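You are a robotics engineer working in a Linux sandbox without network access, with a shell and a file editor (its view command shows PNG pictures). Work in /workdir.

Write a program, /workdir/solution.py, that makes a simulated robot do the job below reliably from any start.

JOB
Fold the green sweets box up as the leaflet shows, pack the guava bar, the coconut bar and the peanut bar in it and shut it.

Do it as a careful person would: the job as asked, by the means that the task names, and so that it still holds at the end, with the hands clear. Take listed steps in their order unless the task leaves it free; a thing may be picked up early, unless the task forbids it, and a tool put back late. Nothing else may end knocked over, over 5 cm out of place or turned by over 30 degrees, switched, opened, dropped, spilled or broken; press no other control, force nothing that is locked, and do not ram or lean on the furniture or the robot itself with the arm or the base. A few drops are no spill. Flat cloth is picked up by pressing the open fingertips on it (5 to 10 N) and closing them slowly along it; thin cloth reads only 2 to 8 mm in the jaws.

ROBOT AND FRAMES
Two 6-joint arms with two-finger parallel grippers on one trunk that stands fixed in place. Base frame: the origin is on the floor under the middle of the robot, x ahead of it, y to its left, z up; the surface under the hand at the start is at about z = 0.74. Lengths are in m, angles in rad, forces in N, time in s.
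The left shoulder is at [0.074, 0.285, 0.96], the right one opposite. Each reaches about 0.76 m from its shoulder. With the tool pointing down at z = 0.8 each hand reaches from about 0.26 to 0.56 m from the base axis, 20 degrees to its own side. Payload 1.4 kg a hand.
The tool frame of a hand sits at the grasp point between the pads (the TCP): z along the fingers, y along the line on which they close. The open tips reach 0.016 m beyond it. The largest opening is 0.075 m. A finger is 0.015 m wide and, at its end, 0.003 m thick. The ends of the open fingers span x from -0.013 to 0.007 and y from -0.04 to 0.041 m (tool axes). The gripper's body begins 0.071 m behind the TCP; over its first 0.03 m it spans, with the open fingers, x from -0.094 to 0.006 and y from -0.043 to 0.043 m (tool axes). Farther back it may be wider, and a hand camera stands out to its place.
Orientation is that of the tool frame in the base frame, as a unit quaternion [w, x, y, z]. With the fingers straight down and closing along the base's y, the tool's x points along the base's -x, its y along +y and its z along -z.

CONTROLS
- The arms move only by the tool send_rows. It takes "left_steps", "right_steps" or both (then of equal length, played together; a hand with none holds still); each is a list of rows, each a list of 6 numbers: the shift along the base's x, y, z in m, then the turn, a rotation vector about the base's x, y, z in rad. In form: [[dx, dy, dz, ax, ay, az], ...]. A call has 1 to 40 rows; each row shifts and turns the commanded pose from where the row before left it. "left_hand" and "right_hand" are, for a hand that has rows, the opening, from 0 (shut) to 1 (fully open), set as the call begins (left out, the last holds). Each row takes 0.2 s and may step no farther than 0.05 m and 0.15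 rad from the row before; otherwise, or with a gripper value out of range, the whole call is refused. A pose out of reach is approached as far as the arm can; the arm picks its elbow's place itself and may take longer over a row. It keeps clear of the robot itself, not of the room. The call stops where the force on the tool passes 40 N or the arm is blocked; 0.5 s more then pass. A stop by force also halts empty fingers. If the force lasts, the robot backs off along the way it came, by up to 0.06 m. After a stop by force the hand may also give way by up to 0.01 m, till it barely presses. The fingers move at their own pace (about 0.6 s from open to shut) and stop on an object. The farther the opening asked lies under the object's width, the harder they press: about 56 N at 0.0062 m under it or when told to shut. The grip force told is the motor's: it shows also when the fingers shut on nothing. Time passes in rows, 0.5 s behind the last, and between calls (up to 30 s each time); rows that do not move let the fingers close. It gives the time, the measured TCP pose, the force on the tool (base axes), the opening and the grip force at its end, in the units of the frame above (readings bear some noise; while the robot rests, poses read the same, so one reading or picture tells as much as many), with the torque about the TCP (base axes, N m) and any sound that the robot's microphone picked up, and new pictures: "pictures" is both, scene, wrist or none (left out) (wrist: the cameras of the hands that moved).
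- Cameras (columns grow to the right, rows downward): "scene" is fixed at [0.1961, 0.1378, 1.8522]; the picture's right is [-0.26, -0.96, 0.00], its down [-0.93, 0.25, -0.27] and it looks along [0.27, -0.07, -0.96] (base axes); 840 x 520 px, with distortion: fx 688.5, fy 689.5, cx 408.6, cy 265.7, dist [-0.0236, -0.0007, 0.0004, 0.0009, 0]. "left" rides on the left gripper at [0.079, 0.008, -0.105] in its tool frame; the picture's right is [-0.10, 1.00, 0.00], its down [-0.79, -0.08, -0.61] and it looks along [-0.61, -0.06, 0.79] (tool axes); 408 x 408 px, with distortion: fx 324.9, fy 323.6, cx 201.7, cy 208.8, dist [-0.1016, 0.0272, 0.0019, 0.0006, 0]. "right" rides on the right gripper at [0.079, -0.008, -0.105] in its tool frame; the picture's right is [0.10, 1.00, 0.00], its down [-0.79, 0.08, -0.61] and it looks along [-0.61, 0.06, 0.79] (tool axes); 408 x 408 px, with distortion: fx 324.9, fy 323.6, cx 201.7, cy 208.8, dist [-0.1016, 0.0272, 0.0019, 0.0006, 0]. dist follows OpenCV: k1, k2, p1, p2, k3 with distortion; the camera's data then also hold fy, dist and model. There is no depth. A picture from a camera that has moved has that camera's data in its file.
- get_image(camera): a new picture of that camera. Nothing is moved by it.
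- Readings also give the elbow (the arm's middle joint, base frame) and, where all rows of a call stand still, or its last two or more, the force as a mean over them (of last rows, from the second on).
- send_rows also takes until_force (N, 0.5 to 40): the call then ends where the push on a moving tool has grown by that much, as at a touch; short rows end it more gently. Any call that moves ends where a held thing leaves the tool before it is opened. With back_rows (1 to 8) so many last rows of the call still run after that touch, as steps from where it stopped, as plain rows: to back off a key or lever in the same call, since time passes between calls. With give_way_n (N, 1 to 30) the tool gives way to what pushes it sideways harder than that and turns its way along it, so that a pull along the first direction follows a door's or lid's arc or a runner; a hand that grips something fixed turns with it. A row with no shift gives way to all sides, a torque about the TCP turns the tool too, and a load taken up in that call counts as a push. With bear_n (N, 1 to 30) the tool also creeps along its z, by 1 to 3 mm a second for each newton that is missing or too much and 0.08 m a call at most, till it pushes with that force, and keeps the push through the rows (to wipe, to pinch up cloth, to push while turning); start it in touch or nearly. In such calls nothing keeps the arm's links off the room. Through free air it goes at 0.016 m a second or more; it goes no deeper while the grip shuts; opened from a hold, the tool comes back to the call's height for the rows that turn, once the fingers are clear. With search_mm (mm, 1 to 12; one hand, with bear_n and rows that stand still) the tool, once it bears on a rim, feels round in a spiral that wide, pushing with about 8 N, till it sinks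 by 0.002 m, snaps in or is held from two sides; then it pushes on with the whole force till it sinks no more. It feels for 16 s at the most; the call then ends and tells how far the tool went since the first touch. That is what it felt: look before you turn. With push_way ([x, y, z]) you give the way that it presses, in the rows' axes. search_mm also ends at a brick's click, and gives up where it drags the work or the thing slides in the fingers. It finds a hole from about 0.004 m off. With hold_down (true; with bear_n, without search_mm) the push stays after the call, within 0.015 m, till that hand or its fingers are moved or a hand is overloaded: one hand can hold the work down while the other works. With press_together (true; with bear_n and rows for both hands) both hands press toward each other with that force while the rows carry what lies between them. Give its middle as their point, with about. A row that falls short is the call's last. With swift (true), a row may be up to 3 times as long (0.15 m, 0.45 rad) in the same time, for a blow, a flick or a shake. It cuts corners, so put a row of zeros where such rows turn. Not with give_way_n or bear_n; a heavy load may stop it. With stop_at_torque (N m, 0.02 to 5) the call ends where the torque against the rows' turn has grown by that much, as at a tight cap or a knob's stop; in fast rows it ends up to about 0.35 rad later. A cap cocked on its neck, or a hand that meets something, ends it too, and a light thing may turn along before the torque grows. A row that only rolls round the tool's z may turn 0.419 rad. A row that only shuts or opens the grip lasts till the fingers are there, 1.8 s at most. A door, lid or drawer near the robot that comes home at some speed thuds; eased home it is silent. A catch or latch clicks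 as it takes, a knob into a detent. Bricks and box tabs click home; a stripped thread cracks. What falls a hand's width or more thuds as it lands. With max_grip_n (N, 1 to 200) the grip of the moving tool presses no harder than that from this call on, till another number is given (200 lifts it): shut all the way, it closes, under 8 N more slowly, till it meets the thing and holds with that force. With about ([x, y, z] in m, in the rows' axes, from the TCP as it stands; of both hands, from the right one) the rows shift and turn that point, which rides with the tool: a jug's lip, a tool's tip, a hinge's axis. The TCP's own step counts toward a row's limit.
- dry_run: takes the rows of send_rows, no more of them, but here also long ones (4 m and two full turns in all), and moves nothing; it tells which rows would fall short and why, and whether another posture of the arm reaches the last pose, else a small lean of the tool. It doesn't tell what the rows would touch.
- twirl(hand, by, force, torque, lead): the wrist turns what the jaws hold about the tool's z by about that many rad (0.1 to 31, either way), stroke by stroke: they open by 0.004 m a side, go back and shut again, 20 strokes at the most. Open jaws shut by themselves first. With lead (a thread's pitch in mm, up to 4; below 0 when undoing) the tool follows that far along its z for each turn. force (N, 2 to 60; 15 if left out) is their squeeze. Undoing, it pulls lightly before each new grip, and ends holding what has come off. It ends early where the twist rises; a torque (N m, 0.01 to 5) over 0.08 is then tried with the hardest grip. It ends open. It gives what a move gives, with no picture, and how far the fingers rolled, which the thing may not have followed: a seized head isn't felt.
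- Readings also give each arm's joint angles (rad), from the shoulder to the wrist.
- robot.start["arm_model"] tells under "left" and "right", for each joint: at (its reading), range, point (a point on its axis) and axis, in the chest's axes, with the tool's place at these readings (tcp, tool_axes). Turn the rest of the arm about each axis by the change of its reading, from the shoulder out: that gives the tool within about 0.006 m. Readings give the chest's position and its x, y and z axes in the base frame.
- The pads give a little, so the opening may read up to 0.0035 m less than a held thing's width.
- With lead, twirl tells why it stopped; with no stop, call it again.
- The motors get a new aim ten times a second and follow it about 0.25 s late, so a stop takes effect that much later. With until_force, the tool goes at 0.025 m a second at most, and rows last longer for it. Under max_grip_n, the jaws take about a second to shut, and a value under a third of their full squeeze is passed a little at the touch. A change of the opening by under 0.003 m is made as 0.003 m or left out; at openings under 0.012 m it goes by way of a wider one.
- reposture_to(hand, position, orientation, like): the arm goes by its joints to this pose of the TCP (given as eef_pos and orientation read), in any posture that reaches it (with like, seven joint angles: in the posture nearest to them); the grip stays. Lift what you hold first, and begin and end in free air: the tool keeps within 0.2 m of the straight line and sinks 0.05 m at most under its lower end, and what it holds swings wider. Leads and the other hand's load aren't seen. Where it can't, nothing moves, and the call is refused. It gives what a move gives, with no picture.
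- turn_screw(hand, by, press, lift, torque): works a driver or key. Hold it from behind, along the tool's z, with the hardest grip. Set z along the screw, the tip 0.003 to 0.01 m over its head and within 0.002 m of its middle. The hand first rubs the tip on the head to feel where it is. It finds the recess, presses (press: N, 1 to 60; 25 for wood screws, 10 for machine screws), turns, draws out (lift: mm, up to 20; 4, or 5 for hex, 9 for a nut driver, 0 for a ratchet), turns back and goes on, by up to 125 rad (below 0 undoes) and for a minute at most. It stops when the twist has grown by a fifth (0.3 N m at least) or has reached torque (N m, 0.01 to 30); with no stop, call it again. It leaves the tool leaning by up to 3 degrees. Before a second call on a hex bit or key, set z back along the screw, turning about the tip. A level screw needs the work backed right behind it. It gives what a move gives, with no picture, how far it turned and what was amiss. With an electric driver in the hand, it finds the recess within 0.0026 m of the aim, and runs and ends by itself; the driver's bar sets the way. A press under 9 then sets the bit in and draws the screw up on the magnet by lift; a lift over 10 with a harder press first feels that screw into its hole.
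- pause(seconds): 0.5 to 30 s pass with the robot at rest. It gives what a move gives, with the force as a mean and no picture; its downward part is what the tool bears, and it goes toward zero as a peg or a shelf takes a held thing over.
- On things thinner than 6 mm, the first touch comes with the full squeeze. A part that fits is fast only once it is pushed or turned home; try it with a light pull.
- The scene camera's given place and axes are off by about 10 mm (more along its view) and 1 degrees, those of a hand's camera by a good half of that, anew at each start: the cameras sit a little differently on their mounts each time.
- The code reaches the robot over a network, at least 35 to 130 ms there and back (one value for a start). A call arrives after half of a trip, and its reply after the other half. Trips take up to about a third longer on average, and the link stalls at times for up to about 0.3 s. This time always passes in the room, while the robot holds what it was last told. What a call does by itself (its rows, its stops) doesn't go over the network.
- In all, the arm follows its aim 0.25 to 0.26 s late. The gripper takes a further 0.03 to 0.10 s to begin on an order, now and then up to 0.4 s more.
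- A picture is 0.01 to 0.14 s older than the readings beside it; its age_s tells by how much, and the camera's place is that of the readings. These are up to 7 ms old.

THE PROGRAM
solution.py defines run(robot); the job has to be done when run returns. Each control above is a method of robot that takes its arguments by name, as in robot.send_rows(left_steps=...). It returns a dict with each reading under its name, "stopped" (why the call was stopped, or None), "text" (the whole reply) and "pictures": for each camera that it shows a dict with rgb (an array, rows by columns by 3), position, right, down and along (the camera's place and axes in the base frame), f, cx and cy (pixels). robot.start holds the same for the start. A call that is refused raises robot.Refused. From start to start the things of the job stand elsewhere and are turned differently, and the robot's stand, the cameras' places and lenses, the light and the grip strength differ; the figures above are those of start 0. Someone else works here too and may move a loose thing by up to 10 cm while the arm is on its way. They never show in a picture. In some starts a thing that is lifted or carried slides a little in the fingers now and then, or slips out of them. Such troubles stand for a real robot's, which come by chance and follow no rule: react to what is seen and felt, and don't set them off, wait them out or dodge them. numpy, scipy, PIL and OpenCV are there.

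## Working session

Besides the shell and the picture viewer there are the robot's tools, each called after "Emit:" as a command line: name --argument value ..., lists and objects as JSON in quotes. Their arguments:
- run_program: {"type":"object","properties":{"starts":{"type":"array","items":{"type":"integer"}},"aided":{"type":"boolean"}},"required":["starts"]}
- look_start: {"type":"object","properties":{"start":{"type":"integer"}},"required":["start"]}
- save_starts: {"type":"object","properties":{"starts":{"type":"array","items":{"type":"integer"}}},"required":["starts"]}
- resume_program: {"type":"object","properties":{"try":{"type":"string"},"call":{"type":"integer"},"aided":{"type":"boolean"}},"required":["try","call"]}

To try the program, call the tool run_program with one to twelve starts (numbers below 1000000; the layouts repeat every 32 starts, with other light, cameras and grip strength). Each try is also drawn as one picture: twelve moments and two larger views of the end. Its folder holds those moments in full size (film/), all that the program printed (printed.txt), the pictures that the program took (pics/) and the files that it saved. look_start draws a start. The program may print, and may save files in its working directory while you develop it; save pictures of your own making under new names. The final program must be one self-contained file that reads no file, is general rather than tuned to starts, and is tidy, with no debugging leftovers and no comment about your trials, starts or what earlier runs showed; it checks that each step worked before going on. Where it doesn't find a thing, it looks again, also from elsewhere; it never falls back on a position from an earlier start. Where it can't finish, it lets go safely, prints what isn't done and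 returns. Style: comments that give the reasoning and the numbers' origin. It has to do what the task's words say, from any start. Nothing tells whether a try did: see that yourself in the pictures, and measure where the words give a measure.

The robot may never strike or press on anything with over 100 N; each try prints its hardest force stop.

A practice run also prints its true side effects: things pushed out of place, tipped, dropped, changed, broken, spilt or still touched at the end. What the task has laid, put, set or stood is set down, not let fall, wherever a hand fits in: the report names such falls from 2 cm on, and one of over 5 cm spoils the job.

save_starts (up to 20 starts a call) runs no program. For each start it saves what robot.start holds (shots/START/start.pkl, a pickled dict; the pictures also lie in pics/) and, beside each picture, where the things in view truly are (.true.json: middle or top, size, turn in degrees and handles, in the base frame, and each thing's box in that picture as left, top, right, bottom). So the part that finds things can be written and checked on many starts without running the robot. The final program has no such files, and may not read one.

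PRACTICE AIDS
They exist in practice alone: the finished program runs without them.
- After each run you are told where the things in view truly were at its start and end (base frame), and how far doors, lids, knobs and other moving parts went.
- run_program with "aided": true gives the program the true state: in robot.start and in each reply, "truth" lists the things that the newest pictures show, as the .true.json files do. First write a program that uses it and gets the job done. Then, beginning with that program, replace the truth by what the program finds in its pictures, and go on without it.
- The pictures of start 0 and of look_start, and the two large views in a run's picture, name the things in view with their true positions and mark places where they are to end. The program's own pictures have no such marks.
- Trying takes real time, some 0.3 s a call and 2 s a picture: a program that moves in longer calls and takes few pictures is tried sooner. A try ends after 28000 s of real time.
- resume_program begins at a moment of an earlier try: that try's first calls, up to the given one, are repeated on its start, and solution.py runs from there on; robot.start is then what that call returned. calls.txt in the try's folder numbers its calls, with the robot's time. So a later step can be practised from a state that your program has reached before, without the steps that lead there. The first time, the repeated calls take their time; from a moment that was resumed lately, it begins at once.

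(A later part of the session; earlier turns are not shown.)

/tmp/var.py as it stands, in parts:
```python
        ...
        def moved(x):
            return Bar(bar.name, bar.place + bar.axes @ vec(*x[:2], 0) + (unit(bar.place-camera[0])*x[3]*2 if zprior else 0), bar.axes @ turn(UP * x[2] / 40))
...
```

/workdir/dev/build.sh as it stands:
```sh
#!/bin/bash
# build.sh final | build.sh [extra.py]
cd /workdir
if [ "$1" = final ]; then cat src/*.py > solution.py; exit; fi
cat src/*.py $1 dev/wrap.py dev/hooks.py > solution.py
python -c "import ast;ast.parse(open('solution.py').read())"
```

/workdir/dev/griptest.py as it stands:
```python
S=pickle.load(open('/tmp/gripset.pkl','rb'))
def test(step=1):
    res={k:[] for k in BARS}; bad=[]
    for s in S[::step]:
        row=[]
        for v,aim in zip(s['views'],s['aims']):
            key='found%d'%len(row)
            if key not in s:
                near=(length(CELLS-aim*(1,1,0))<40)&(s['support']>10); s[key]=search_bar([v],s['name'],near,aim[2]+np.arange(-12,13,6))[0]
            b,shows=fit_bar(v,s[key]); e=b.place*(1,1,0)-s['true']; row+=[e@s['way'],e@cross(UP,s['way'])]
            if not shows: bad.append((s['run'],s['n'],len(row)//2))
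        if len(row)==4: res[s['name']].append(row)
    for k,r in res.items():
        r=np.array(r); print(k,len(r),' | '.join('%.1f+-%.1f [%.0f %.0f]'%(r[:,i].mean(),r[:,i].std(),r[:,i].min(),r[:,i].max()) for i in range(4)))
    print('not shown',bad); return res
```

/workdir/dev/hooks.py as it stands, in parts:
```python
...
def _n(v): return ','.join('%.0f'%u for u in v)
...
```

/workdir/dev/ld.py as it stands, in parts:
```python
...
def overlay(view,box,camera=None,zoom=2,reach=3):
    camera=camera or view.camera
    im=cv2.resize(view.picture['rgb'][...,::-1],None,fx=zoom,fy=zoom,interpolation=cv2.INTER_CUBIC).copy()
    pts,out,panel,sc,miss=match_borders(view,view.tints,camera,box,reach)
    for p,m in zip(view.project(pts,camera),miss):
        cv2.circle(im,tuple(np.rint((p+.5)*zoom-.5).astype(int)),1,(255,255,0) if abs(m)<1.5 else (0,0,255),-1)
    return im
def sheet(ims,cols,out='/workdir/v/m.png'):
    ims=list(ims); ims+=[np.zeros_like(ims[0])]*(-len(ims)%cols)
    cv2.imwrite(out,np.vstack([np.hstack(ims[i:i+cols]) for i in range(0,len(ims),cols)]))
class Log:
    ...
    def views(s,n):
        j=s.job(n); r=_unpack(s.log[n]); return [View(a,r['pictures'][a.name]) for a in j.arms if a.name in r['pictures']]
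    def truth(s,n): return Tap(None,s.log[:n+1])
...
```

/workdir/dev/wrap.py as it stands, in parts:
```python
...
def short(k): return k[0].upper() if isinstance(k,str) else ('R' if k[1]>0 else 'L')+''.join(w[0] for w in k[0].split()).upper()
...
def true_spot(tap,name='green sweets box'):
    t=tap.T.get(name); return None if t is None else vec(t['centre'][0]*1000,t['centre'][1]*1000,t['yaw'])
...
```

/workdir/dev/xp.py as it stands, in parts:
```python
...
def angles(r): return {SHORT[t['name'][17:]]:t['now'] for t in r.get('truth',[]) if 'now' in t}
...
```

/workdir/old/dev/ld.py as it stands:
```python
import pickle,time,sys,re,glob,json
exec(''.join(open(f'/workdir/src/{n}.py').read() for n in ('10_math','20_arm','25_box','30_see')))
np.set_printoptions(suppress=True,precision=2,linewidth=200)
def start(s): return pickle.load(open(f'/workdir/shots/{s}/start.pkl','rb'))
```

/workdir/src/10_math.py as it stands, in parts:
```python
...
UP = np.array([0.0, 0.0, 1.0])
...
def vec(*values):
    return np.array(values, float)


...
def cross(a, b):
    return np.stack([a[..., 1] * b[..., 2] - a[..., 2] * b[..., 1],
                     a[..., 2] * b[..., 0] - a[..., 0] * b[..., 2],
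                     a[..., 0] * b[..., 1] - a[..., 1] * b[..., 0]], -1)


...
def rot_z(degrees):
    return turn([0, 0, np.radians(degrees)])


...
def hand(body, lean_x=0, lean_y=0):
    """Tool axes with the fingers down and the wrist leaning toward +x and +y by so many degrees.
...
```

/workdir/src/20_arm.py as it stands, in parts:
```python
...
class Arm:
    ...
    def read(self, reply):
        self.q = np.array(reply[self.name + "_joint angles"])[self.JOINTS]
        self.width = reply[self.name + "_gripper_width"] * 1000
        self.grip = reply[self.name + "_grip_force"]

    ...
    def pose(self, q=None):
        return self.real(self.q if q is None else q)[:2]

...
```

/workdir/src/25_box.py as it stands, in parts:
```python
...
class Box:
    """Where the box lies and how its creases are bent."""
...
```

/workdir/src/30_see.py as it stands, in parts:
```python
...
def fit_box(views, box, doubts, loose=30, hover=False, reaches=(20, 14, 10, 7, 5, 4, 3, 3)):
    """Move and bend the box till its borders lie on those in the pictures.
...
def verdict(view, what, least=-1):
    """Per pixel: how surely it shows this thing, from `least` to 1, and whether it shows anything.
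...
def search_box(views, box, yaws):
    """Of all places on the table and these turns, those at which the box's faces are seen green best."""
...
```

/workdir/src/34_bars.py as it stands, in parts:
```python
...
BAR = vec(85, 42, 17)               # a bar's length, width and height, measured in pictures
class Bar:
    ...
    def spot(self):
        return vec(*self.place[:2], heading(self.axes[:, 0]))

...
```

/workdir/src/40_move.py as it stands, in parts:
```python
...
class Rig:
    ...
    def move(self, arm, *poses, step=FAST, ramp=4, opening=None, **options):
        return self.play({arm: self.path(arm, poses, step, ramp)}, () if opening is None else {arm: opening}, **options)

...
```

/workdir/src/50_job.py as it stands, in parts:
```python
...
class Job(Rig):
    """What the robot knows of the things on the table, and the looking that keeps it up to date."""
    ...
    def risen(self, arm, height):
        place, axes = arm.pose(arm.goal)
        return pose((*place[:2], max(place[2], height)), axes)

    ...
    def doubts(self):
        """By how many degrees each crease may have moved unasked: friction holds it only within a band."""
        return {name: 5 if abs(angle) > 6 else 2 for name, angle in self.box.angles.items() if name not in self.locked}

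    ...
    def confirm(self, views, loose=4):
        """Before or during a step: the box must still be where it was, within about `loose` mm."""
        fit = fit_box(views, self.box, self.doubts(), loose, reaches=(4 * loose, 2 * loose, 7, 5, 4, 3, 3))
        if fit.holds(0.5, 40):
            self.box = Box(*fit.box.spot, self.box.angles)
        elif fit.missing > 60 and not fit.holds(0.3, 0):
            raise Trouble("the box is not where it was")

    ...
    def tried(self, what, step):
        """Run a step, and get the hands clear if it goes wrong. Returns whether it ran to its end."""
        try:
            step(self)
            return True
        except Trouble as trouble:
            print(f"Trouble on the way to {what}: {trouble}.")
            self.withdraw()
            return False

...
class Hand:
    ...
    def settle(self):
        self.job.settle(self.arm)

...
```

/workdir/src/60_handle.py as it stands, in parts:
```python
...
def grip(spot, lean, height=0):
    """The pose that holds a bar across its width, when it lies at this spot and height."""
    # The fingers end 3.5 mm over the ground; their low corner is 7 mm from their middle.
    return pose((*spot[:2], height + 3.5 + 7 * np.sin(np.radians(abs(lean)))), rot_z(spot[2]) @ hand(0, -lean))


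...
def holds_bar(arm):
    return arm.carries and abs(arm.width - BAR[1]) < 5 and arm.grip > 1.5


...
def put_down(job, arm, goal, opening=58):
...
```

```bash
cd /workdir; cat src/40_move.py; cat dev/gripset.py; cat dev/barset.py
```

```text
# ---------------------------------------------------------------- moving

def pose(place, axes, force=(0, 0, 0), torque=(0, 0, 0)):
    """Where the fingertips are to be, the tool's axes, and what they are to exert there (N and N mm)."""
    return vec(*place), axes, vec(*force, *torque)


def shifted(start, x=0, y=0, z=0, force=(0, 0, 0)):
    return pose(start[0] + (x, y, z), start[1], force)


class Rig:
    """Both arms: turns the poses that the hands are really to take into rows, and keeps the readings."""

    FAST = 35                       # mm a row through free air

    def __init__(self, robot):
        self.robot = robot
        self.left, self.right = self.arms = [Arm(name, robot.start) for name in ("left", "right")]
        self.clicks = 0

    def other(self, arm):
        return self.left if arm is self.right else self.right

    def path(self, arm, poses, step=FAST, ramp=4):
        """Joint readings and pushes along straight lines through the poses, by `step` mm and `ramp` N a row."""
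        goals = [(arm.goal, arm.push)]
        place, axes = arm.pose(arm.goal)
        here = np.r_[place, hand_angles(axes)]
        for place, axes, wanted in poses:
            there, push = np.r_[place, hand_angles(axes)], goals[-1][1]
            # A row may turn 8.6 degrees; slow moves turn more slowly in proportion.
            count = int(max(length((there - here)[:3]) / step, length((there - here)[3:]) / min(6.3, step * 0.7),
                            length((wanted - push)[:3]) / ramp)) + 1
            for share in np.arange(1, count + 1) / count:
                between = here + (there - here) * share
                q = arm.solve((between[:3], hand(*between[3:])), goals[-1][0])
                if q is None:
                    raise Trouble(f"the {arm.name} hand cannot reach {place.round()}")
                goals.append((q, push + (wanted - push) * share))
            here = there
        return goals[1:] or goals

    def play(self, goals, openings=(), wait=0, look=False, **options):
        """Run the arms' lists of goals together; with `look`, return their cameras' views at the end.

        An arm that is pressing on something takes part, so that it keeps its command.
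        """
        goals = {arm: [(arm.goal, arm.push)] for arm in self.arms if arm.push.any()} | goals
        options |= {arm.name + "_hand": float(np.clip(width / 75, 0, 1)) for arm, width in dict(openings).items()}
        total, done = max(map(len, goals.values())) + wait + look, 0
        while done < total:
            # Before the first row and after each: how many goals are done, and what the arms have been told.
            stages = [(done, {arm: (arm.goal, arm.push, arm.command) for arm in goals})]
            rows = {arm: [] for arm in goals}
            while done < total and len(stages) <= 36:
                steps = {arm: arm.advance(*path[min(done, len(path) - 1)]) for arm, path in goals.items()}
                # A row may step 0.05 m and 0.15 rad.
                parts = int(max(max(length(row[:3]) / 0.048, length(row[3:]) / 0.145) for row in steps.values())) + 1
                done += 1
                for left in range(parts, 0, -1):
                    told = {arm: last + (arm.command - last) / left for arm, (*_, last) in stages[-1][1].items()}
                    stages.append((done, {arm: (arm.goal, arm.push, told[arm]) for arm in goals}))
                    for arm in goals:
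                        rows[arm].append((steps[arm] / parts).tolist())
            call = {arm.name + "_steps": rows[arm] for arm in goals} | options
            reply, done = self.send(call | ({"pictures": "wrist"} if look and done == total else {}), stages)
        return [View(arm, reply["pictures"][arm.name]) for arm in goals] if look else None

    def send(self, call, stages):
        """Send rows, and keep track of the commands if the call ends early. Returns the reply and the goals done."""
        def end_at(row):
            done, told = stages[min(row, len(stages) - 1)]
            for arm, state in told.items():
                arm.goal, arm.push, arm.command = state
            return done

        try:
            reply = self.robot.send_rows(**call)
        except self.robot.Refused as refusal:
            end_at(0)
            raise Trouble(f"a move was refused: {refusal}")
        for arm in self.arms:
            arm.read(reply)
        self.clicks += (reply.get("heard") or "").count("click")
        if reply["stopped"]:
            # After a stop, the robot takes the measured poses for its commands.
            done = end_at(int((re.findall(r"row (\d+)", reply["stopped"]) or [1])[0]))
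            for arm in stages[0][1]:
                arm.forget_command()
            # Card that springs out from between the fingers ends a call too; that does no harm.
            if "left the tool" not in reply["stopped"] or any(arm.carries for arm in stages[0][1]):
                raise Trouble("a hand was stopped on its way")
            return reply, done - 1
        if short := re.search(r"\(row (\d+):.*?short by ([\d.]+) m and ([\d.]+) rad", reply["text"]):
            # A row that falls short is the call's last. A few degrees alone do not matter.
            done = end_at(int(short[1]))
            if float(short[2]) > 0.002 or float(short[3]) > 0.08:
                raise Trouble("a hand could not get where it was sent")
            return reply, done
        return reply, stages[-1][0]

    def move(self, arm, *poses, step=FAST, ramp=4, opening=None, **options):
        return self.play({arm: self.path(arm, poses, step, ramp)}, () if opening is None else {arm: opening}, **options)

    def move_both(self, lefts, rights, step=FAST, ramp=4, opening=None, **options):
        goals = {arm: self.path(arm, poses, step, ramp) for arm, poses in zip(self.arms, (lefts, rights))}
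        return self.play(goals, () if opening is None else dict.fromkeys(self.arms, opening), **options)

    def settle(self, arm):
        """In free air: take out what the hand is off its goal, down to the 2 mm by which the joints stick."""
        for _ in range(4):
            miss, distance = arm.goal - arm.q, length(arm.pose()[0] - arm.pose(arm.goal)[0])
            if distance < 2 and np.abs(miss).max() < 0.02:
                break
            if distance > 20:
                raise Trouble(f"something is in the {arm.name} hand's way")
            # Rows are steps from the last command, so the next one makes up for what is taken off it here.
            arm.command = arm.command - 0.6 * miss
            arm.lead = np.clip(arm.lead + 0.6 * miss, -arm.FRICTION, arm.FRICTION)
            self.move(arm)


# close looks at bars, with the bar's true middle in the calibrated frame as the later carry tells it
exec(open('/workdir/dev/ld.py').read())
out=[]; sizes={}
for d in sorted(glob.glob('runs/06[567]*/log.pkl')+glob.glob('runs/08*/log.pkl')):
    L=Log(d.split('/')[1])
    for n,r in enumerate(L.log):
        for t in r.get('truth',[]):
            if t['name'].endswith(' bar'): sizes[t['name']]=t['size']
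        if r.get('where','').startswith('pack:12'):
            j=L.job(n); arm=[a for a in j.arms if a.carries][0]; name=arm.carries; T=L.truth(n); t=true_spot(T,name+' bar'); dd=j.box.spot-true_spot(T)
            tt=T.T[name+' bar']
            if tt['centre'][2]<0.8: continue
            way=rot_z(hand_angles(arm.pose()[1])[0])[:,0]; off=(t+dd*(1,1,0)-arm.pose()[0])[:2]@way[:2]+(2 if tt['tilt']>15 else 0)
            g=max(k for k in range(n) if L.log[k].get('where','').startswith('pick_up:17')); a=[a for a in L.job(g).arms if a.name==arm.name][0]
            way=rot_z(hand_angles(a.pose()[1])[0])[:,0]; true=a.pose()[0]*(1,1,0)+way*off
            looks=[k for k in range(g-9,g) if L.log[k]['pictures'] and L.log[k]['where'].startswith('pick_up')][-2:]
            vs=[L.views(k)[0] for k in looks]
            for v in vs: v.tints
            out.append(dict(run=d[5:-8],n=n,name=name,true=true,way=way,views=vs,aims=[L.job(k).bars[name].spot for k in looks],support=j.table.support,off=off,tilt=tt['tilt']))
pickle.dump(out,open('/tmp/gripset.pkl','wb')); print(len(out),sizes)
# collects all close looks at bars
exec(open('/workdir/dev/ld.py').read())
out=[]
for d in sorted(glob.glob('runs/06[1-9]*/log.pkl')+glob.glob('runs/0[7-9]*/log.pkl')):
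    try: L=Log(d.split('/')[1])
    except Exception: continue
    if not L.log[-1].get('truth') and not L.log[0].get('truth'): continue
    for n,r in enumerate(L.log):
        w=r.get('where','')
        if r['pictures'] and w.split(':')[0] in ('pick_up','park','draw_nearer'):
            j=L.job(n); v=L.views(n)[0]; T=L.truth(n); hp=v.arm.pose()[0]
            name=min(j.bars,key=lambda k:length((j.bars[k].place-hp)[:2]))
            aim=j.bars[name].spot
            if w.startswith('park'): aim=vec(*v.arm.pose(v.arm.goal)[0][:2],0); 
            shown=[t for t in r.get('truth',[]) if t['name']==name+' bar']
            m=next((k for k in range(n,min(n+25,len(L.log))) if any(t['name']==name+' bar' for t in L.log[k].get('truth',[])) and L.log[k]['pictures']),n)
            t=true_spot(L.truth(m),name+' bar')
            dd=j.box.spot-true_spot(T)
            if w.startswith('park'): name=min(BARS,key=lambda k:length((true_spot(T,k+' bar')-aim)[:2])); t=true_spot(T,name+' bar')
            v.tints; v.camera
            out.append(dict(run=d[5:-8],n=n,name=name,aim=aim,true=vec(*(j.box.place+rot_z(wrap(dd[2]))@((t-true_spot(T))*(1,1,0)))[:2],t[2]+wrap(dd[2])),view=v,support=j.table.support,w=w.split()[0]))
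pickle.dump(out,open('/tmp/barset.pkl','wb')); print(len(out))
```

```bash
cd /workdir; cat src/30_see.py
```

```text
# ---------------------------------------------------------------- seeing the box

class View:
    """A hand camera's picture, with the arm's readings of that moment."""

    def __init__(self, arm, picture):
        self.arm, self.q, self.picture = arm, arm.q.copy(), picture

    @property
    def camera(self):
        return self.arm.camera(self.q)

    @property
    def too_bright(self):
        return self.arm.table_colour[1] > 0.9 * CLIPPED

    def project(self, points, camera=None):
        """The pixels of points; far outside the picture for points that are out of view."""
        place, axes = camera or self.camera
        local, lens = (points - place) @ axes, self.picture
        x, y = (local[..., i] / np.maximum(local[..., 2], 1) for i in (0, 1))
        k1, k2, p1, p2, k3 = lens["dist"]
        r = np.minimum(x * x + y * y, 2.0)
        gain = 1 + r * (k1 + r * (k2 + r * k3))
        u = lens["f"] * (x * gain + 2 * p1 * x * y + p2 * (r + 2 * x * x)) + lens["cx"]
        v = lens["fy"] * (y * gain + p1 * (r + 2 * y * y) + 2 * p2 * x * y) + lens["cy"]
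        return np.stack([u, v], -1)

    @cached_property
    def tints(self):
        """Per pixel: green less red; green over red and blue over green, as shares; 1 if it shows anything.

        The table's colour counts as white, which takes out the camera's cast and brightness, and shade
        does not change the shares. Wide dark grey patches show nothing: they are the grippers.
        """
        colours = cv2.GaussianBlur(self.picture["rgb"] / self.arm.table_colour, (0, 0), 0.6)
        red, green, blue = colours.transpose(2, 0, 1)
        red = np.where(self.picture["rgb"][..., 0] < CLIPPED, red, np.maximum(red, green))
        greenness, blueness = (green - red) / (green + red + 0.06), (blue - green) / (blue + green + 0.06)
        dark = ((colours.max(2) < 0.5) & (np.abs(greenness) < GREEN) & (blueness > -0.25)).astype(np.uint8)
        dark = cv2.dilate(cv2.morphologyEx(dark, cv2.MORPH_OPEN, np.ones((7, 7))), np.ones((3, 3)))
        return np.dstack([green - red, greenness, blueness, 1 - dark])


GREEN = 0.12                        # the card's greenness is 0.2 or more, the table's 0
CLIPPED = 250                       # from here on, a pixel's colour value may be cut off


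def sample(image, pixels):
    pixels = np.clip(pixels, -1e4, 1e4).astype(np.float32)
    return cv2.remap(image, pixels[..., 0], pixels[..., 1], cv2.INTER_LINEAR)


def table_colour(views):
    """The table's colour: it fills most of the pictures' upper part, above the fingers."""
    rgb = np.array([view.picture["rgb"][:160:4, ::4] for view in views], np.float32).reshape(-1, 3)
    rgb = rgb[(rgb[:, 0] > 0.9 * rgb[:, 1]) & (rgb[:, 0] < 1.35 * rgb[:, 1])]
    colour = np.median(rgb, axis=0)
    for channel in np.flatnonzero(colour > CLIPPED):
        # What a bright camera cuts off follows from the blue, in the ratio of parts that are just dark enough.
        near = rgb[(rgb[:, channel] > CLIPPED - 30) & (rgb[:, channel] < CLIPPED - 5)]
        colour[channel] = colour[2] * np.median(near[:, channel] / near[:, 2])
    return colour


def match_borders(view, tints, camera, box, reach):
    """Look across each border that the box should show for the end of the green, within `reach` pixels.

    Returns points, ways outward, panels, pixels per mm, and how many pixels outward the border is seen
    (NaN where it is missing).
    """
    points, out, panel = box.borders(camera[0])
    pixels = view.project(points, camera)
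    across = view.project(points + out, camera) - pixels
    shown = (sample(tints, pixels[None] + unit(across) * vec(-3, 3)[:, None, None])[..., 3] > 0.99).all(0)
    points, out, panel, pixels, across = (part[shown] for part in (points, out, panel, pixels, across))
    if not shown.any():
        return points, out, panel, np.zeros(0), np.zeros(0)
    steps = np.arange(-reach - 3, reach + 3.1, 0.5)
    profiles = sample(tints, pixels[:, None] + unit(across)[:, None] * steps[:, None])
    excess, share, _, shows = profiles.transpose(2, 0, 1)
    inside, outside = share[:, :-12], ndimage.minimum_filter1d(share, 5)[:, 10:-2]
    slope = -ndimage.gaussian_filter1d(excess, 1.2, axis=1, order=1)
    before, peak, after = slope[:, 5:-7], slope[:, 6:-6], slope[:, 7:-5]
    edge = ((inside > GREEN) & (outside < 0.6 * inside) & (shows[:, 12:] > 0.99)
            & (peak >= np.maximum(before, after)) & (peak > 0.002))
    score = np.where(edge, peak * np.exp(-2 * (steps[6:-6] / reach) ** 2), 0)
    best = np.arange(len(points)), score.argmax(1)
    fine = 0.25 * (before - after)[best] / ((before - 2 * peak + after)[best] - 1e-9)
    return points, out, panel, length(across), np.where(edge[best], steps[6:-6][best[1]] + fine, np.nan)


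class Fit(NamedTuple):
    box: Box
    seen: int                       # points of its borders that the pictures show
    missing: int                    # and those that they should show but do not
    score: float                    # how much of the pictures' borders it explains, less what it makes up
    amiss: list                     # the panels whose borders are mostly missing
    covariance: np.ndarray          # of its shift and turn

    def holds(self, share=0.7, count=100):
        return self.seen >= max(count, share * (self.seen + self.missing))


def fit_box(views, box, doubts, loose=30, hover=False, reaches=(20, 14, 10, 7, 5, 4, 3, 3)):
    """Move and bend the box till its borders lie on those in the pictures.

    It may be off by about `loose` mm, and each crease by its `doubts` in degrees. Play in the joints
    shifts each camera by about 1.5 mm and 0.3 degrees; with `hover` the box shifts and tilts instead.
    """
    box, cameras = box.bent({}), [view.camera for view in views]
    tints = [view.tints for view in views]
    spread = np.r_[(40, 40, 40, 0.1, 0.1, 0.2) if hover else (loose, loose, 1.5, 0.015, 0.015, loose / 150),
                   np.radians([doubts.get(name, 0) for name in CREASES]),
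                   np.tile([1.5, 1.5, 1.5, 0.005, 0.005, 0.005], len(views)) * (not hover)] + 1e-6
    total = np.zeros(len(spread))
    for reach in reaches:
        turns, shifts = (part[1:] for part in box.panels())
        pivots = np.einsum("pij,pj->pi", turns, [PANELS[name][1] for name in CREASES]) + shifts
        hinges = np.einsum("pij,pj->pi", turns, [cross(PANELS[name][2], UP) for name in CREASES])
        rows, misses, panels, patches = [], [], [], []
        for i, view in enumerate(views):
            points, out, panel, scale, miss = match_borders(view, tints[i], cameras[i], box, reach)
            row = np.zeros((len(points), len(spread)))
            row[:, :6] = np.hstack([out, cross(points - box.place, out)])
            row[:, 6:22] = (cross(hinges, points[:, None] - pivots) * out[:, None]).sum(2) * HANGS[panel]
            row[:, 22 + 6 * i:28 + 6 * i] = -np.hstack([out, cross(points - cameras[i][0], out)])
            rows.append(row * scale[:, None] * spread)
            misses.append(miss)
            panels.append(panel)
            patches.append(view.project(points, cameras[i]) // 6 @ (1, 100) + 1e4 * i)
        rows, misses = np.vstack(rows), np.concatenate(misses)
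        found, seen = ~np.isnan(misses), np.abs(misses) < 1.5
        rows, misses = rows[found], misses[found]
        step = np.zeros(len(spread))
        for _ in range(3):
            # Neighbouring points err alike, so each counts as if it were 1.5 pixels off.
            weights = 1 / 1.5 ** 2 / (1 + ((misses - rows @ step) / (reach / 3)) ** 2)
            normal = rows.T * weights @ rows + np.eye(len(spread))
            step = np.linalg.solve(normal, rows.T @ (weights * misses) - total)
        total += step
        step = step * spread
        box.place, box.axes = box.place + step[:3], turn(step[3:6]) @ box.axes
        box.angles = {name: box.angles[name] + change for name, change in zip(CREASES, np.degrees(step[6:22]))}
        cameras = [(place + move[:3], turn(move[3:]) @ axes)
                   for (place, axes), move in zip(cameras, step[22:].reshape(-1, 6))]
    # Borders that fall together in a picture must count once, so the score counts patches of six pixels.
    panels, patches = np.concatenate(panels), np.concatenate(patches)
    score = len(set(patches[seen])) - len(set(patches[~seen]) - set(patches[seen]))
    amiss = [name for number, name in enumerate(NAMES) if np.where(seen, -0.5, 1)[panels == number].sum() > 5]
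    return Fit(box, seen.sum(), (~seen).sum(), score, amiss, (np.linalg.inv(normal) * np.outer(spread, spread))[:6, :6])


CELL = 4                            # mm; maps of the table reach from x = 0 to 900 and from y = -700 to 700
CELLS = np.mgrid[0:900:CELL, -700:700:CELL, 0:1].transpose(1, 2, 3, 0)[:, :, 0].astype(float)


def cell_of(points):
    """The map's row and column under points, as an index."""
    cells = np.rint((points[..., :2] - CELLS[0, 0, :2]) / CELL).astype(int)
    return np.clip(cells[..., 0], 0, CELLS.shape[0] - 1), np.clip(cells[..., 1], 0, CELLS.shape[1] - 1)


def from_above(views, verdicts, height=0):
    """A map of what the views say, from -1 to 1, as if all that they show lay at this height.

    verdicts: for each view a picture of two layers, its verdict and whether it shows anything.
    """
    seen = np.array([sample(image, view.project(CELLS + UP * height)) for view, image in zip(views, verdicts)])
    return ((seen[..., 0] * seen[..., 1]).sum(0) / (seen[..., 1].sum(0) + 0.2)).astype(np.float32)


def verdict(view, what, least=-1):
    """Per pixel: how surely it shows this thing, from `least` to 1, and whether it shows anything.

    The numbers are the tints that lie midway between the thing's own and those of its surroundings.
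    """
    (_, green, blue, shows), rgb, most = view.tints.transpose(2, 0, 1), view.picture["rgb"], 1
    if view.too_bright:
        # A camera that cuts off the table's green shows it too blue, and the white wrapper only as bluer still.
        if what == "table":
            blue = np.where(rgb[..., 1] < CLIPPED, blue, 0.026 * (rgb[..., 2] >= CLIPPED))     # burnt out: in doubt
        most = 6 if what == "coconut" else 1
    margins = {"card": [(green - GREEN) / 0.05],
               "table": [(0.08 - np.abs(green)) / 0.02, (0.028 - blue) / 0.01, (blue + 0.15) / 0.02],
               "guava": [(-0.18 - green) / 0.1, (blue + 0.12) / 0.05],
               "peanut": [(-0.27 - blue) / 0.1, (green + 0.25) / 0.05],
               "coconut": [(blue - 0.028) / 0.02, (green + 0.1) / 0.05 * most]}[what]
    return np.dstack([np.clip(np.min(margins, axis=0), least, most), shows])


def search_box(views, box, yaws):
    """Of all places on the table and these turns, those at which the box's faces are seen green best."""
    points, verdicts = Box(0, 0, 0, box.angles).faces()[::2], [verdict(view, "card") for view in views]
    levels, rim = 16 * np.rint(points[:, 2] / 16), 80
    maps = {level: np.pad(from_above(views, verdicts, level), rim) for level in set(levels)}
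    rows, columns = CELLS.shape[:2]
    best = -np.inf, box
    for yaw in yaws:
        cells = np.rint(points @ rot_z(yaw).T / CELL).astype(int) + rim
        score = sum(maps[level][i:i + rows, j:j + columns] for (i, j, _), level in zip(cells, levels))
        if score.max() > best[0]:
            best = score.max(), Box(*CELLS.reshape(-1, 3)[score.argmax(), :2], yaw, box.angles)
    return best[1]
```

```bash
cd /workdir; cp -r src bak/src_081; dev/e <<'E'
rep('''    # Shade and glare tint the white wrapper and the table alike: so compare the two across each edge.
    image, camera = verdict(view, bar.name, -6 if bar.name == "coconut" else -1), view.camera
''','''    # Shade and glare tint a wrapper and the table alike: so compare the two across each edge.
    image, camera = verdict(view, bar.name, -6), view.camera
''')
rep('''    rim = (outs + cross(outs, UP) * np.linspace(-0.8, 0.8, 12)[:, None] + UP) * BAR / 2
''','''    half = BAR / 2 - (1.5, 1, 1.5)          # its edges are rounded
    rim = (outs + cross(outs, UP) * np.linspace(-0.8, 0.8, 12)[:, None] + UP) * half
''')
rep('''        # Inside lies the upper face. Outside begins at the foot of the sides that face the camera.
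        trial = moved(x)
        facing = (((camera[0] - trial.place) @ trial.axes - rim) * outs).sum(2) > 0
        points = np.array([rim - bands, rim + bands - facing[..., None] * UP * BAR[2]])
''','''        # The outline runs along the foot of the sides that face the camera, and along the top of the others.
        trial = moved(x)
        facing = (((camera[0] - trial.place) @ trial.axes - rim) * outs).sum(2) > 0
        points = np.array([rim - bands, rim + bands]) - facing[..., None] * UP * 2 * half[2]
''')
E
time dev/x <<'E'
exec(open('dev/griptest.py').read())
r=test()
E
```

```text
guava 43 -3.7+-3.3 [-11 4] | -0.0+-1.6 [-4 5] | -3.8+-3.2 [-13 3] | -0.5+-1.4 [-4 3]
coconut 41 -1.0+-3.5 [-9 8] | -0.1+-1.7 [-4 3] | -0.7+-3.0 [-8 6] | -0.0+-1.3 [-3 3]
peanut 42 -3.7+-3.2 [-10 2] | -0.7+-1.7 [-4 4] | -3.7+-3.0 [-10 3] | -0.8+-1.6 [-4 2]
not shown []
real	0m40.143s
user	0m25.816s
sys	0m12.196s
```

```bash
cd /workdir; grep -H "Trouble on" runs/0[6-8]*/full.txt | sed 's/runs.//; s/.full.txt//' | sed 's/Trouble on the way to//' | cut -c1-150 | tail -70; cat dev/hooks.py | head -60
```

```text
067_start89: lay the blank crosswise: the peanut bar is in the way.
067_start89: move the peanut bar aside: the peanut bar is out of reach.
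067_start89: move the peanut bar aside: the peanut bar is out of reach.
067_start89: move the peanut bar aside: the peanut bar is out of reach.
067_start89: move the peanut bar aside: the peanut bar is out of reach.
067_start89: move the peanut bar aside: the peanut bar is out of reach.
067_start89: lay the blank crosswise: the peanut bar is in the way.
067_start89: move the peanut bar aside: the peanut bar is out of reach.
067_start89: move the peanut bar aside: the peanut bar is out of reach.
067_start89: move the peanut bar aside: the peanut bar is out of reach.
067_start89: move the peanut bar aside: the peanut bar is out of reach.
067_start89: move the peanut bar aside: the peanut bar is out of reach.
067_start89: lay the blank crosswise: the peanut bar is in the way.
067_start89: move the peanut bar aside: the peanut bar is out of reach.
067_start89: move the peanut bar aside: the peanut bar is out of reach.
067_start89: move the peanut bar aside: the peanut bar is out of reach.
067_start89: move the peanut bar aside: the peanut bar is out of reach.
067_start89: move the peanut bar aside: the peanut bar is out of reach.
067_start89: lay the blank crosswise: the peanut bar is in the way.
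067_start92: move the peanut bar aside: a hand was stopped on its way.
067_start92: move the peanut bar aside: a hand was stopped on its way.
067_start92: pack the coconut bar: a hand was stopped on its way.
067_start92: pack the peanut bar: a hand was stopped on its way.
067_start92: shut the lid: the fingers missed the card.
067_start92: shut the lid: the fingers missed the card.
067_start92: shut the lid: the fingers missed the card.
067_start93: move the guava bar aside: the guava bar is not where it was.
067_start94: move the peanut bar aside: a hand was stopped on its way.
067_start94: move the peanut bar aside: the peanut bar is not where it was.
067_start94: pack the guava bar: the guava bar is not where it was.
074_start93: shut the lid: the box is not where it was.
074_start93: shut the lid: the box is not where it was.
074_start93: shut the lid: the box is not where it was.
074_start93: shut the lid: a hand was stopped on its way.
074_start93: shut the lid: the right hand cannot reach [437. 131. 207.].
074_start93: shut the lid: the right hand cannot reach [438. 131. 207.].
074_start93: shut the lid: the right hand cannot reach [437. 131. 207.].
076_start93: shut the lid: the left hand cannot reach [511.  55.  53.].
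076_start93: shut the lid: the left hand cannot reach [511.  57.  53.].
076_start93: shut the lid: the left hand cannot reach [511.  56.  53.].
076_start93: shut the lid: the left hand cannot reach [511.  56.  53.].
080_start111: move the peanut bar aside: the peanut bar is not where it was.
080_start111: pack the coconut bar: the coconut bar is not in the fingers.
080_start89: lift the front's edge: a hand was stopped on its way.
080_start89: pack the coconut bar: the coconut bar is not where it was.
080_start89: pack the coconut bar: the coconut bar is not where it was.
080_start89: pack the coconut bar: the coconut bar is not where it was.
080_start89: pack the coconut bar: the coconut bar is not where it was.
080_start89: pack the coconut bar: the coconut bar is not where it was.
080_start89: pack the coconut bar: the coconut bar is not where it was.
081_start137: pack the guava bar: the guava bar is not in the fingers.
081_start137: pack the peanut bar: the peanut bar is not where it was.
081_start138: shut the lid: the tuck flap is not between the fingers.
081_start142: move the peanut bar aside: the peanut bar is not where it was.
081_start142: pack the guava bar: a hand was stopped on its way.
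081_start144: pack the guava bar: the guava bar is not in the fingers.
081_start144: pack the peanut bar: a hand was stopped on its way.
081_start144: pack the peanut bar: something is in the left hand's way.
081_start144:(55/445) (23/354) (282/329)  see the box: the box is not to be seen.
081_start144: pack the peanut bar: the peanut bar is out of reach.
081_start89: pack the coconut bar: a hand was stopped on its way.
081_start89: pack the peanut bar: something is in the left hand's way.
081_start89:(54/335) (14/200) (323/339)  see the box: the box is not to be seen.
081_start89:(50/339) (6/232) (273/412)  see the box: the box is not to be seen.
081_start89: set the box straight: the right hand cannot reach [588. -70. 257.].
081_start89:(101/203) (16/141) (290/420)  see the box: the box is not to be seen.
081_start89: set the box straight: the right hand cannot reach [575. -72. 257.].
081_start89:(103/205) (34/92) (329/338)  see the box: the box is not to be seen.
081_start89:(100/210) (30/80) (289/439)  see the box: the box is not to be seen.
081_start89:(104/202) (45/199) (309/312)  see the box: the box is not to be seen.
def _hook(cls,name,after):
    f=getattr(cls,name) if cls else globals()[name]
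    def g(*a,**k):
        r=f(*a,**k); after(r,*a,**k); TAP.log[-1]['after']=snap(TAP.job)
        return r
    setattr(cls,name,g) if cls else globals().__setitem__(name,g)
def _n(v): return ','.join('%.0f'%u for u in v)
_last={}
def _state(job):
    t=true_spot(TAP); e=job.box.spot; A=job.box.angles
    s=f'{TAP.n} t{TAP.last["t"]:.0f} {_n(e)}'
    if t is not None: s+=f' d{_n(np.r_[(e-t)[:2],wrap(e[2]-t[2])])}'
    for k in CREASES:
        a,b=A[k],TAP.A.get(k,A[k])
        if abs(a-b)>(11 if k in job.locked else 8): s+=f' {short(k)}{a:.0f}!{b:.0f}'
        elif abs(b-_last.get(k,0))>4: s+=f' {short(k)}{b:.0f}'; _last[k]=b
    return s
_hook(Job,'attempt',lambda r,job,what,step:print(step.__name__[:4] if 0 else ' '.join(w for w in what.split() if w not in('the','a'))[:14],_state(job)))
_hook(Job,'calibrate',lambda r,job,*a:print('cal',_state(job),len(job.sightings[-1][1])))
def _bars(job):
    return ' '.join(f'{n[0]}({_n(b.spot)})'+(f'd({_n((b.spot-t)[:2])})' if (t:=true_spot(TAP,n+" bar")) is not None and length((b.spot-t)[:2])>20 else '') for n,b in job.bars.items())
_hook(Job,'find_bars',lambda r,job,*a:print(TAP.n,'bars',_bars(job)) if TAP.n<20 or 'd(' in _bars(job) else None)
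_hook(None,'choose_stations',lambda r,job:print('W',job.crosswise) if length(job.crosswise-CROSSWISE) else None)
_hook(None,'park',lambda r,job,name,needed:print(TAP.n,'parked',name[0],_n(job.bars[name].spot)))
_hook(Job,'see',lambda r,job,*a:print(f'({r.seen}/{r.missing})',end=' ') if r.missing>0.12*r.seen else None)
```

```bash
cd /workdir; timeout 300 dev/x <<'E'
for d in ['080_start111','081_start137','081_start142','081_start144','081_start89','067_start92','067_start94']:
    try: L=Log(d)
    except Exception as e: print(d,e); continue
    for n,r in enumerate(L.log):
        w=r.get('where','')
        if r.get('stopped') and any(k in w for k in ('pack','pick_up','carry','put_down','park')):
            print(d,n,w[:50],'|',r['stopped'][:90],'| z',[round(r[a+'_eef_pos'][2]-0.74,3) for a in ('left','right')])
E
ls runs/081_start142; git -C /workdir status 2>/dev/null | head -2; diff -r src bak/src_081 | head -40
```

```text
081_start142 374 pick_up:20 pack:4 | stopped in row 3 (left hand): the held thing left the tool; the commanded pose is now the  | z [0.052, 0.244]
081_start144 409 pick_up:20 pack:4 | stopped in row 3 (left hand): the held thing left the tool; the commanded pose is now the  | z [0.055, 0.249]
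081_start89 365 carry:12 park:8 | stopped in row 10 (right hand): the held thing left the tool; the commanded pose is now th | z [0.251, 0.052]
067_start92 39 carry:12 park:8 | stopped in row 11 (left hand): the held thing left the tool; the commanded pose is now the | z [0.049, 0.248]
067_start92 66 pick_up:20 park:2 | stopped in row 3 (left hand): the held thing left the tool; the commanded pose is now the  | z [0.049, 0.239]
067_start92 415 carry:12 pack:11 | stopped in row 12 (right hand): the held thing left the tool; the commanded pose is now th | z [0.25, 0.049]
067_start92 469 pick_up:20 pack:4 | stopped in row 3 (left hand): the held thing left the tool; the commanded pose is now the  | z [0.051, 0.25]
067_start94 18 pick_up:16 park:2 | stopped in row 4 (left hand): the force on the tool passed its limit at 40 N (the readings | z [0.023, 0.254]
calls.txt
film
film.png
full.txt
log.pkl
pics
printed.txt
solution.py
diff -r src/34_bars.py bak/src_081/34_bars.py
41,42c41,42
<     # Shade and glare tint a wrapper and the table alike: so compare the two across each edge.
<     image, camera = verdict(view, bar.name, -6), view.camera
---
>     # Shade and glare tint the white wrapper and the table alike: so compare the two across each edge.
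>     image, camera = verdict(view, bar.name, -6 if bar.name == "coconut" else -1), view.camera
45,46c45
<     half = BAR / 2 - (1.5, 1, 1.5)          # its edges are rounded
<     rim = (outs + cross(outs, UP) * np.linspace(-0.8, 0.8, 12)[:, None] + UP) * half
---
>     rim = (outs + cross(outs, UP) * np.linspace(-0.8, 0.8, 12)[:, None] + UP) * BAR / 2
54c53
<         # The outline runs along the foot of the sides that face the camera, and along the top of the others.
---
>         # Inside lies the upper face. Outside begins at the foot of the sides that face the camera.
57c56
<         points = np.array([rim - bands, rim + bands]) - facing[..., None] * UP * 2 * half[2]
---
>         points = np.array([rim - bands, rim + bands - facing[..., None] * UP * BAR[2]])
```

```bash
cd /workdir; dev/e <<'E'
rep('''    # The fingers end 3.5 mm over the ground; their low corner is 7 mm from their middle.
    return pose((*spot[:2], height + 3.5 + 7 * np.sin(np.radians(abs(lean)))), rot_z(spot[2]) @ hand(0, -lean))
''','''    # The fingers end 3.5 mm over the ground; their low corner is 7 mm from their middle. They bear about 8 mm behind
    # their ends, and that has to be at the bar's middle, or it tips in so light a grip.
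    slant, turned = np.sin(np.radians(lean)), rot_z(spot[2])
    return pose(vec(*spot[:2], height) + turned @ vec(8 * slant, 0, 3.5 + 7 * abs(slant)), turned @ hand(0, -lean))
''')
rep('''    job.move(arm, grip(spot(x, -15), lean, over), grip(spot(x, -6), lean, over - 6), step=20)
    job.settle(arm)
    put_down(job, arm, grip(spot(x, -3), lean, height), opening=50)
''','''    try:
        job.confirm(job.move(arm, grip(spot(x, -15), lean, over), step=20, look=True))
        job.move(arm, grip(spot(x, -6), lean, over - 6), step=20)
        job.settle(arm)
        put_down(job, arm, grip(spot(x, -3), lean, height), opening=50)
    finally:
        if holds_bar(arm):          # it did not go in: it is to be set down on the table, not on a wall
            job.move(arm, job.risen(arm, over + 30), grip(beside, lean, over + 30), step=20)
''')
E
grep -n "def hand\b" -A14 src/10_math.py; dev/x <<'E'
print(hand(0,-32).round(2))
p=grip(vec(400,0,0),32); print(p[0].round(1), (p[0]-8*p[1][:,2]).round(1))
p=grip(vec(400,0,90),-16); print(p[0].round(1), (p[0]-8*p[1][:,2]).round(1))
E
cat >> dev/hooks.py <<'E'
_conf=Job.confirm
def _confirm(self,views,loose=4):
    import sys
    if sys._getframe(1).f_code.co_name=='pack':
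        f=fit_box(views,self.box,self.doubts(),loose,reaches=(4*loose,2*loose,7,5,4,3,3)); print(f'[{f.seen}/{f.missing} {_n(f.box.spot-self.box.spot)}]',end=' ')
    return _conf(self,views,loose)
Job.confirm=_confirm
E
dev/build.sh
```

```text
65:def hand(body, lean_x=0, lean_y=0):
66-    """Tool axes with the fingers down and the wrist leaning toward +x and +y by so many degrees.
67-
68-    Each finger is a fin with one straight edge. Its slanted edge and the gripper's body point toward
69-    the heading `body`; the camera is on the other side and looks that way.
70-    """
71-    return turn(np.radians([-lean_y, lean_x, 0])) @ rot_z(body) @ DOWN
72-
73-
74-def hand_angles(axes):
75-    """The arguments of `hand` that give these tool axes."""
76-    back = -axes[:, 2]
77-    lean = unit(back[:2]) * np.degrees(np.arccos(np.clip(back[2], -1, 1)))
78-    return vec(heading(-(turn(np.radians([lean[1], -lean[0], 0])) @ axes)[:, 0]), *lean)
79-
[[-0.8  0.   0.5]
 [ 0.   1.   0. ]
 [-0.5  0.  -0.8]]
[404.2   0.    7.2] [400.   0.  14.]
[400.   -2.2   5.4] [400.    0.   13.1]
```

```bash
cd /workdir; grep -n -B3 -A8 "not to be seen" runs/081_start144/full.txt | cut -c1-220; cat dev/ld.py | head -80
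```

```text
34-(439/54) pack peanut ba 420 t1054 414,-16,-88 d10,15,2
35-425 bars p(456,316,0)d(-6,20)
36-Trouble on the way to pack the peanut bar: something is in the left hand's way.
37:(55/445) (23/354) (282/329) Trouble on the way to see the box: the box is not to be seen.
38-(57/395) (10/311) pack peanut ba 469 t1177 432,-142,-81 d15,14,2
39-(405/79) set box straig 489 t1226 405,-26,-90 d10,13,2
40-Trouble on the way to pack the peanut bar: the peanut bar is out of reach.
41-(412/74) pack peanut ba 499 t1242 405,-25,-90 d10,14,2
42-533 parked p 361,321,-0
43-(434/53) pack peanut ba 548 t1348 405,-24,-90 d10,15,2
44-fold wing in 575 t1406 408,-24,-90 d10,16,2 RW90
45-fold wing in 601 t1459 408,-26,-91 d10,14,1 LW89
import pickle,time,sys,re,glob,json,os
exec(''.join(open(f).read() for f in sorted(glob.glob('/workdir/src/*.py')))+'RESUME=None\n'+open('/workdir/dev/wrap.py').read())
def start(s): return pickle.load(open(f'/workdir/shots/{s}/start.pkl','rb'))
def overlay(view,box,camera=None,zoom=2,reach=3):
    camera=camera or view.camera
    im=cv2.resize(view.picture['rgb'][...,::-1],None,fx=zoom,fy=zoom,interpolation=cv2.INTER_CUBIC).copy()
    pts,out,panel,sc,miss=match_borders(view,view.tints,camera,box,reach)
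    for p,m in zip(view.project(pts,camera),miss):
        cv2.circle(im,tuple(np.rint((p+.5)*zoom-.5).astype(int)),1,(255,255,0) if abs(m)<1.5 else (0,0,255),-1)
    return im
def sheet(ims,cols,out='/workdir/v/m.png'):
    ims=list(ims); ims+=[np.zeros_like(ims[0])]*(-len(ims)%cols)
    cv2.imwrite(out,np.vstack([np.hstack(ims[i:i+cols]) for i in range(0,len(ims),cols)]))
class Log:
    def __init__(s,run): s.dir=sorted(glob.glob(f'/workdir/runs/{run}*'),key=len)[0]; s.log=pickle.load(open(s.dir+'/log.pkl','rb')); s.tap=Tap(None,s.log[:1])
    def job(s,n,after=False):
        j=Job(s.tap); r=s.log[n]; restore(j,r.get('after',r['state']) if after else r['state'],s.log)
        for a in j.arms: a.read(r)
        return j
    def views(s,n):
        j=s.job(n); r=_unpack(s.log[n]); return [View(a,r['pictures'][a.name]) for a in j.arms if a.name in r['pictures']]
    def truth(s,n): return Tap(None,s.log[:n+1])
    def find(s,text,pics=False): return [n for n,r in enumerate(s.log) if text in r.get('where','') and (r['pictures'] or not pics)]
    def trace(s,A,B,skip='settle'):
        f=lambda v:','.join('%.0f'%u for u in v); T=s.truth(A-1); last=dict(T.A); lb=None
        for n in range(A,min(B+1,len(s.log))):
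            r=s.log[n]; T.note(r)
            if r['where'].startswith(skip) and n+1<len(s.log) and s.log[n+1]['where'].startswith(skip): continue
            j=s.job(n); b=j.box; t=[]; loc=lambda p:(p-b.place)@b.axes
            for a in j.arms:
                if a.name+'_steps' in r['call'] and (np.abs(r['call'][a.name+'_steps']).max()>1e-5 or a.name+'_hand' in r['call']):
                    t+=[a.name[0].upper(),f(loc(a.pose()[0])),'g',f(loc(a.pose(a.goal)[0])),'F',f(np.array(r[a.name+'_ft_force'])@b.axes),'w%.0f'%a.width]
            for k in CREASES:
                if abs(T.A.get(k,0)-last.get(k,0))>2.5: last[k]=T.A[k]; t.append(f'{short(k)}{T.A[k]:.0f}')
            tr=T.T.get('green sweets box')
            if tr:
                now=np.r_[true_spot(T),tr['centre'][2]*1000-741,tr['tilt']]
                if lb is None or np.abs(wrap(now-lb)).max()>1.5: lb=now; t.append('box '+f(now))
            print(n,r['where'].split()[0],*t,'STOP' if r['stopped'] else '',r.get('heard') or '')
def bar_overlay(v,b,size=110,zoom=3):
    c=v.project(b.place); ims=[]
    for src in (v.picture['rgb'][...,::-1].copy(),cv2.cvtColor(((verdict(v,b.name).prod(2)+1)*127).astype(np.uint8),cv2.COLOR_GRAY2BGR)):
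        im=cv2.warpAffine(src,np.array([[zoom,0,(size/2-c[0])*zoom],[0,zoom,(size/2-c[1])*zoom]]),(size*zoom,)*2,flags=cv2.INTER_CUBIC)
        for z,col in ((1,(255,0,0)),(-1,(0,200,0))):
            p=v.project((np.array([[1,1,z],[1,-1,z],[-1,-1,z],[-1,1,z]])*BAR/2)@b.axes.T+b.place)
            cv2.polylines(im,[np.rint((p-c+size/2)*zoom).astype(np.int32)],True,col,1)
        ims.append(im)
    return np.hstack(ims)
```

```bash
cd /workdir; timeout 400 dev/x <<'E'
L=Log('081_start144')
ns=[n for n in range(426,470) if L.log[n]['pictures']]
print([(n,L.log[n]['where'][:30]) for n in ns])
n=[k for k in ns if L.log[k]['where'].startswith('look')][0]
j=L.job(n); T=L.truth(n); print(n,j.box.spot,true_spot(T),{short(k):round(v) for k,v in T.A.items()},{short(k):round(v) for k,v in j.box.angles.items()})
vs=L.views(n)
b=search_box(vs,j.box,j.box.spot[2]+np.arange(-60,61,4)); print('search',b.spot)
tb=Box(*(true_spot(T)+(10,15,2)),j.box.angles)
f=fit_box(vs,tb,j.doubts()); print('from truth',f.seen,f.missing,f.box.spot)
ims=[overlay(v,b,zoom=1) for v in vs]+[overlay(v,f.box,zoom=1) for v in vs]
sv=[k for k in ns if k>n and L.log[k]['where'].startswith('survey')][:4]
vs2=sum((L.views(k) for k in sv),[])
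b=search_box(vs2,j.box,range(0,360,4)); print('survey search',b.spot)
f=fit_box(vs2,b,j.doubts()); print(f.seen,f.missing,f.box.spot)
f2=fit_box(vs2,tb,j.doubts()); print('from truth',f2.seen,f2.missing,f2.box.spot)
ims+=[overlay(v,f2.box,zoom=1) for v in vs2]
sheet(ims,4)
E
```

```text
[(427, 'pick_up:12 pack:4'), (429, 'pick_up:15 pack:4'), (449, 'look:10 <lambda>:0'), (451, 'survey:7 look:15'), (452, 'survey:7 look:15'), (453, 'survey:7 look:15'), (454, 'survey:7 look:15'), (464, 'look:10 <lambda>:0'), (466, 'survey:7 look:15'), (467, 'survey:7 look:15'), (468, 'survey:7 look:15'), (469, 'survey:7 look:15')]
449 [413.8 -16.2 -88.2] [ 417. -156.  -83.] {'RFE': 90, 'RT': 80, 'RI': 99, 'RO': 90, 'F': 90, 'RBE': 90, 'LFE': 90, 'T': 17, 'B': 89, 'LO': 90, 'RW': -1, 'L': -1, 'LW': 0, 'LBE': 90, 'LT': 81, 'LI': 98} {'F': 90, 'B': 90, 'L': -2, 'T': 18, 'RFE': 90, 'RBE': 90, 'RW': -2, 'RO': 90, 'RT': 90, 'RI': 90, 'LFE': 90, 'LBE': 90, 'LW': 0, 'LO': 90, 'LT': 90, 'LI': 90}
search [ 820.   168.  -100.2]
from truth 410 62 [ 430.6 -141.7  -80.4]
survey search [ 532. -120.  104.]
282 329 [ 536.6 -120.9  100.9]
from truth 690 76 [ 431.8 -142.2  -80.6]
```

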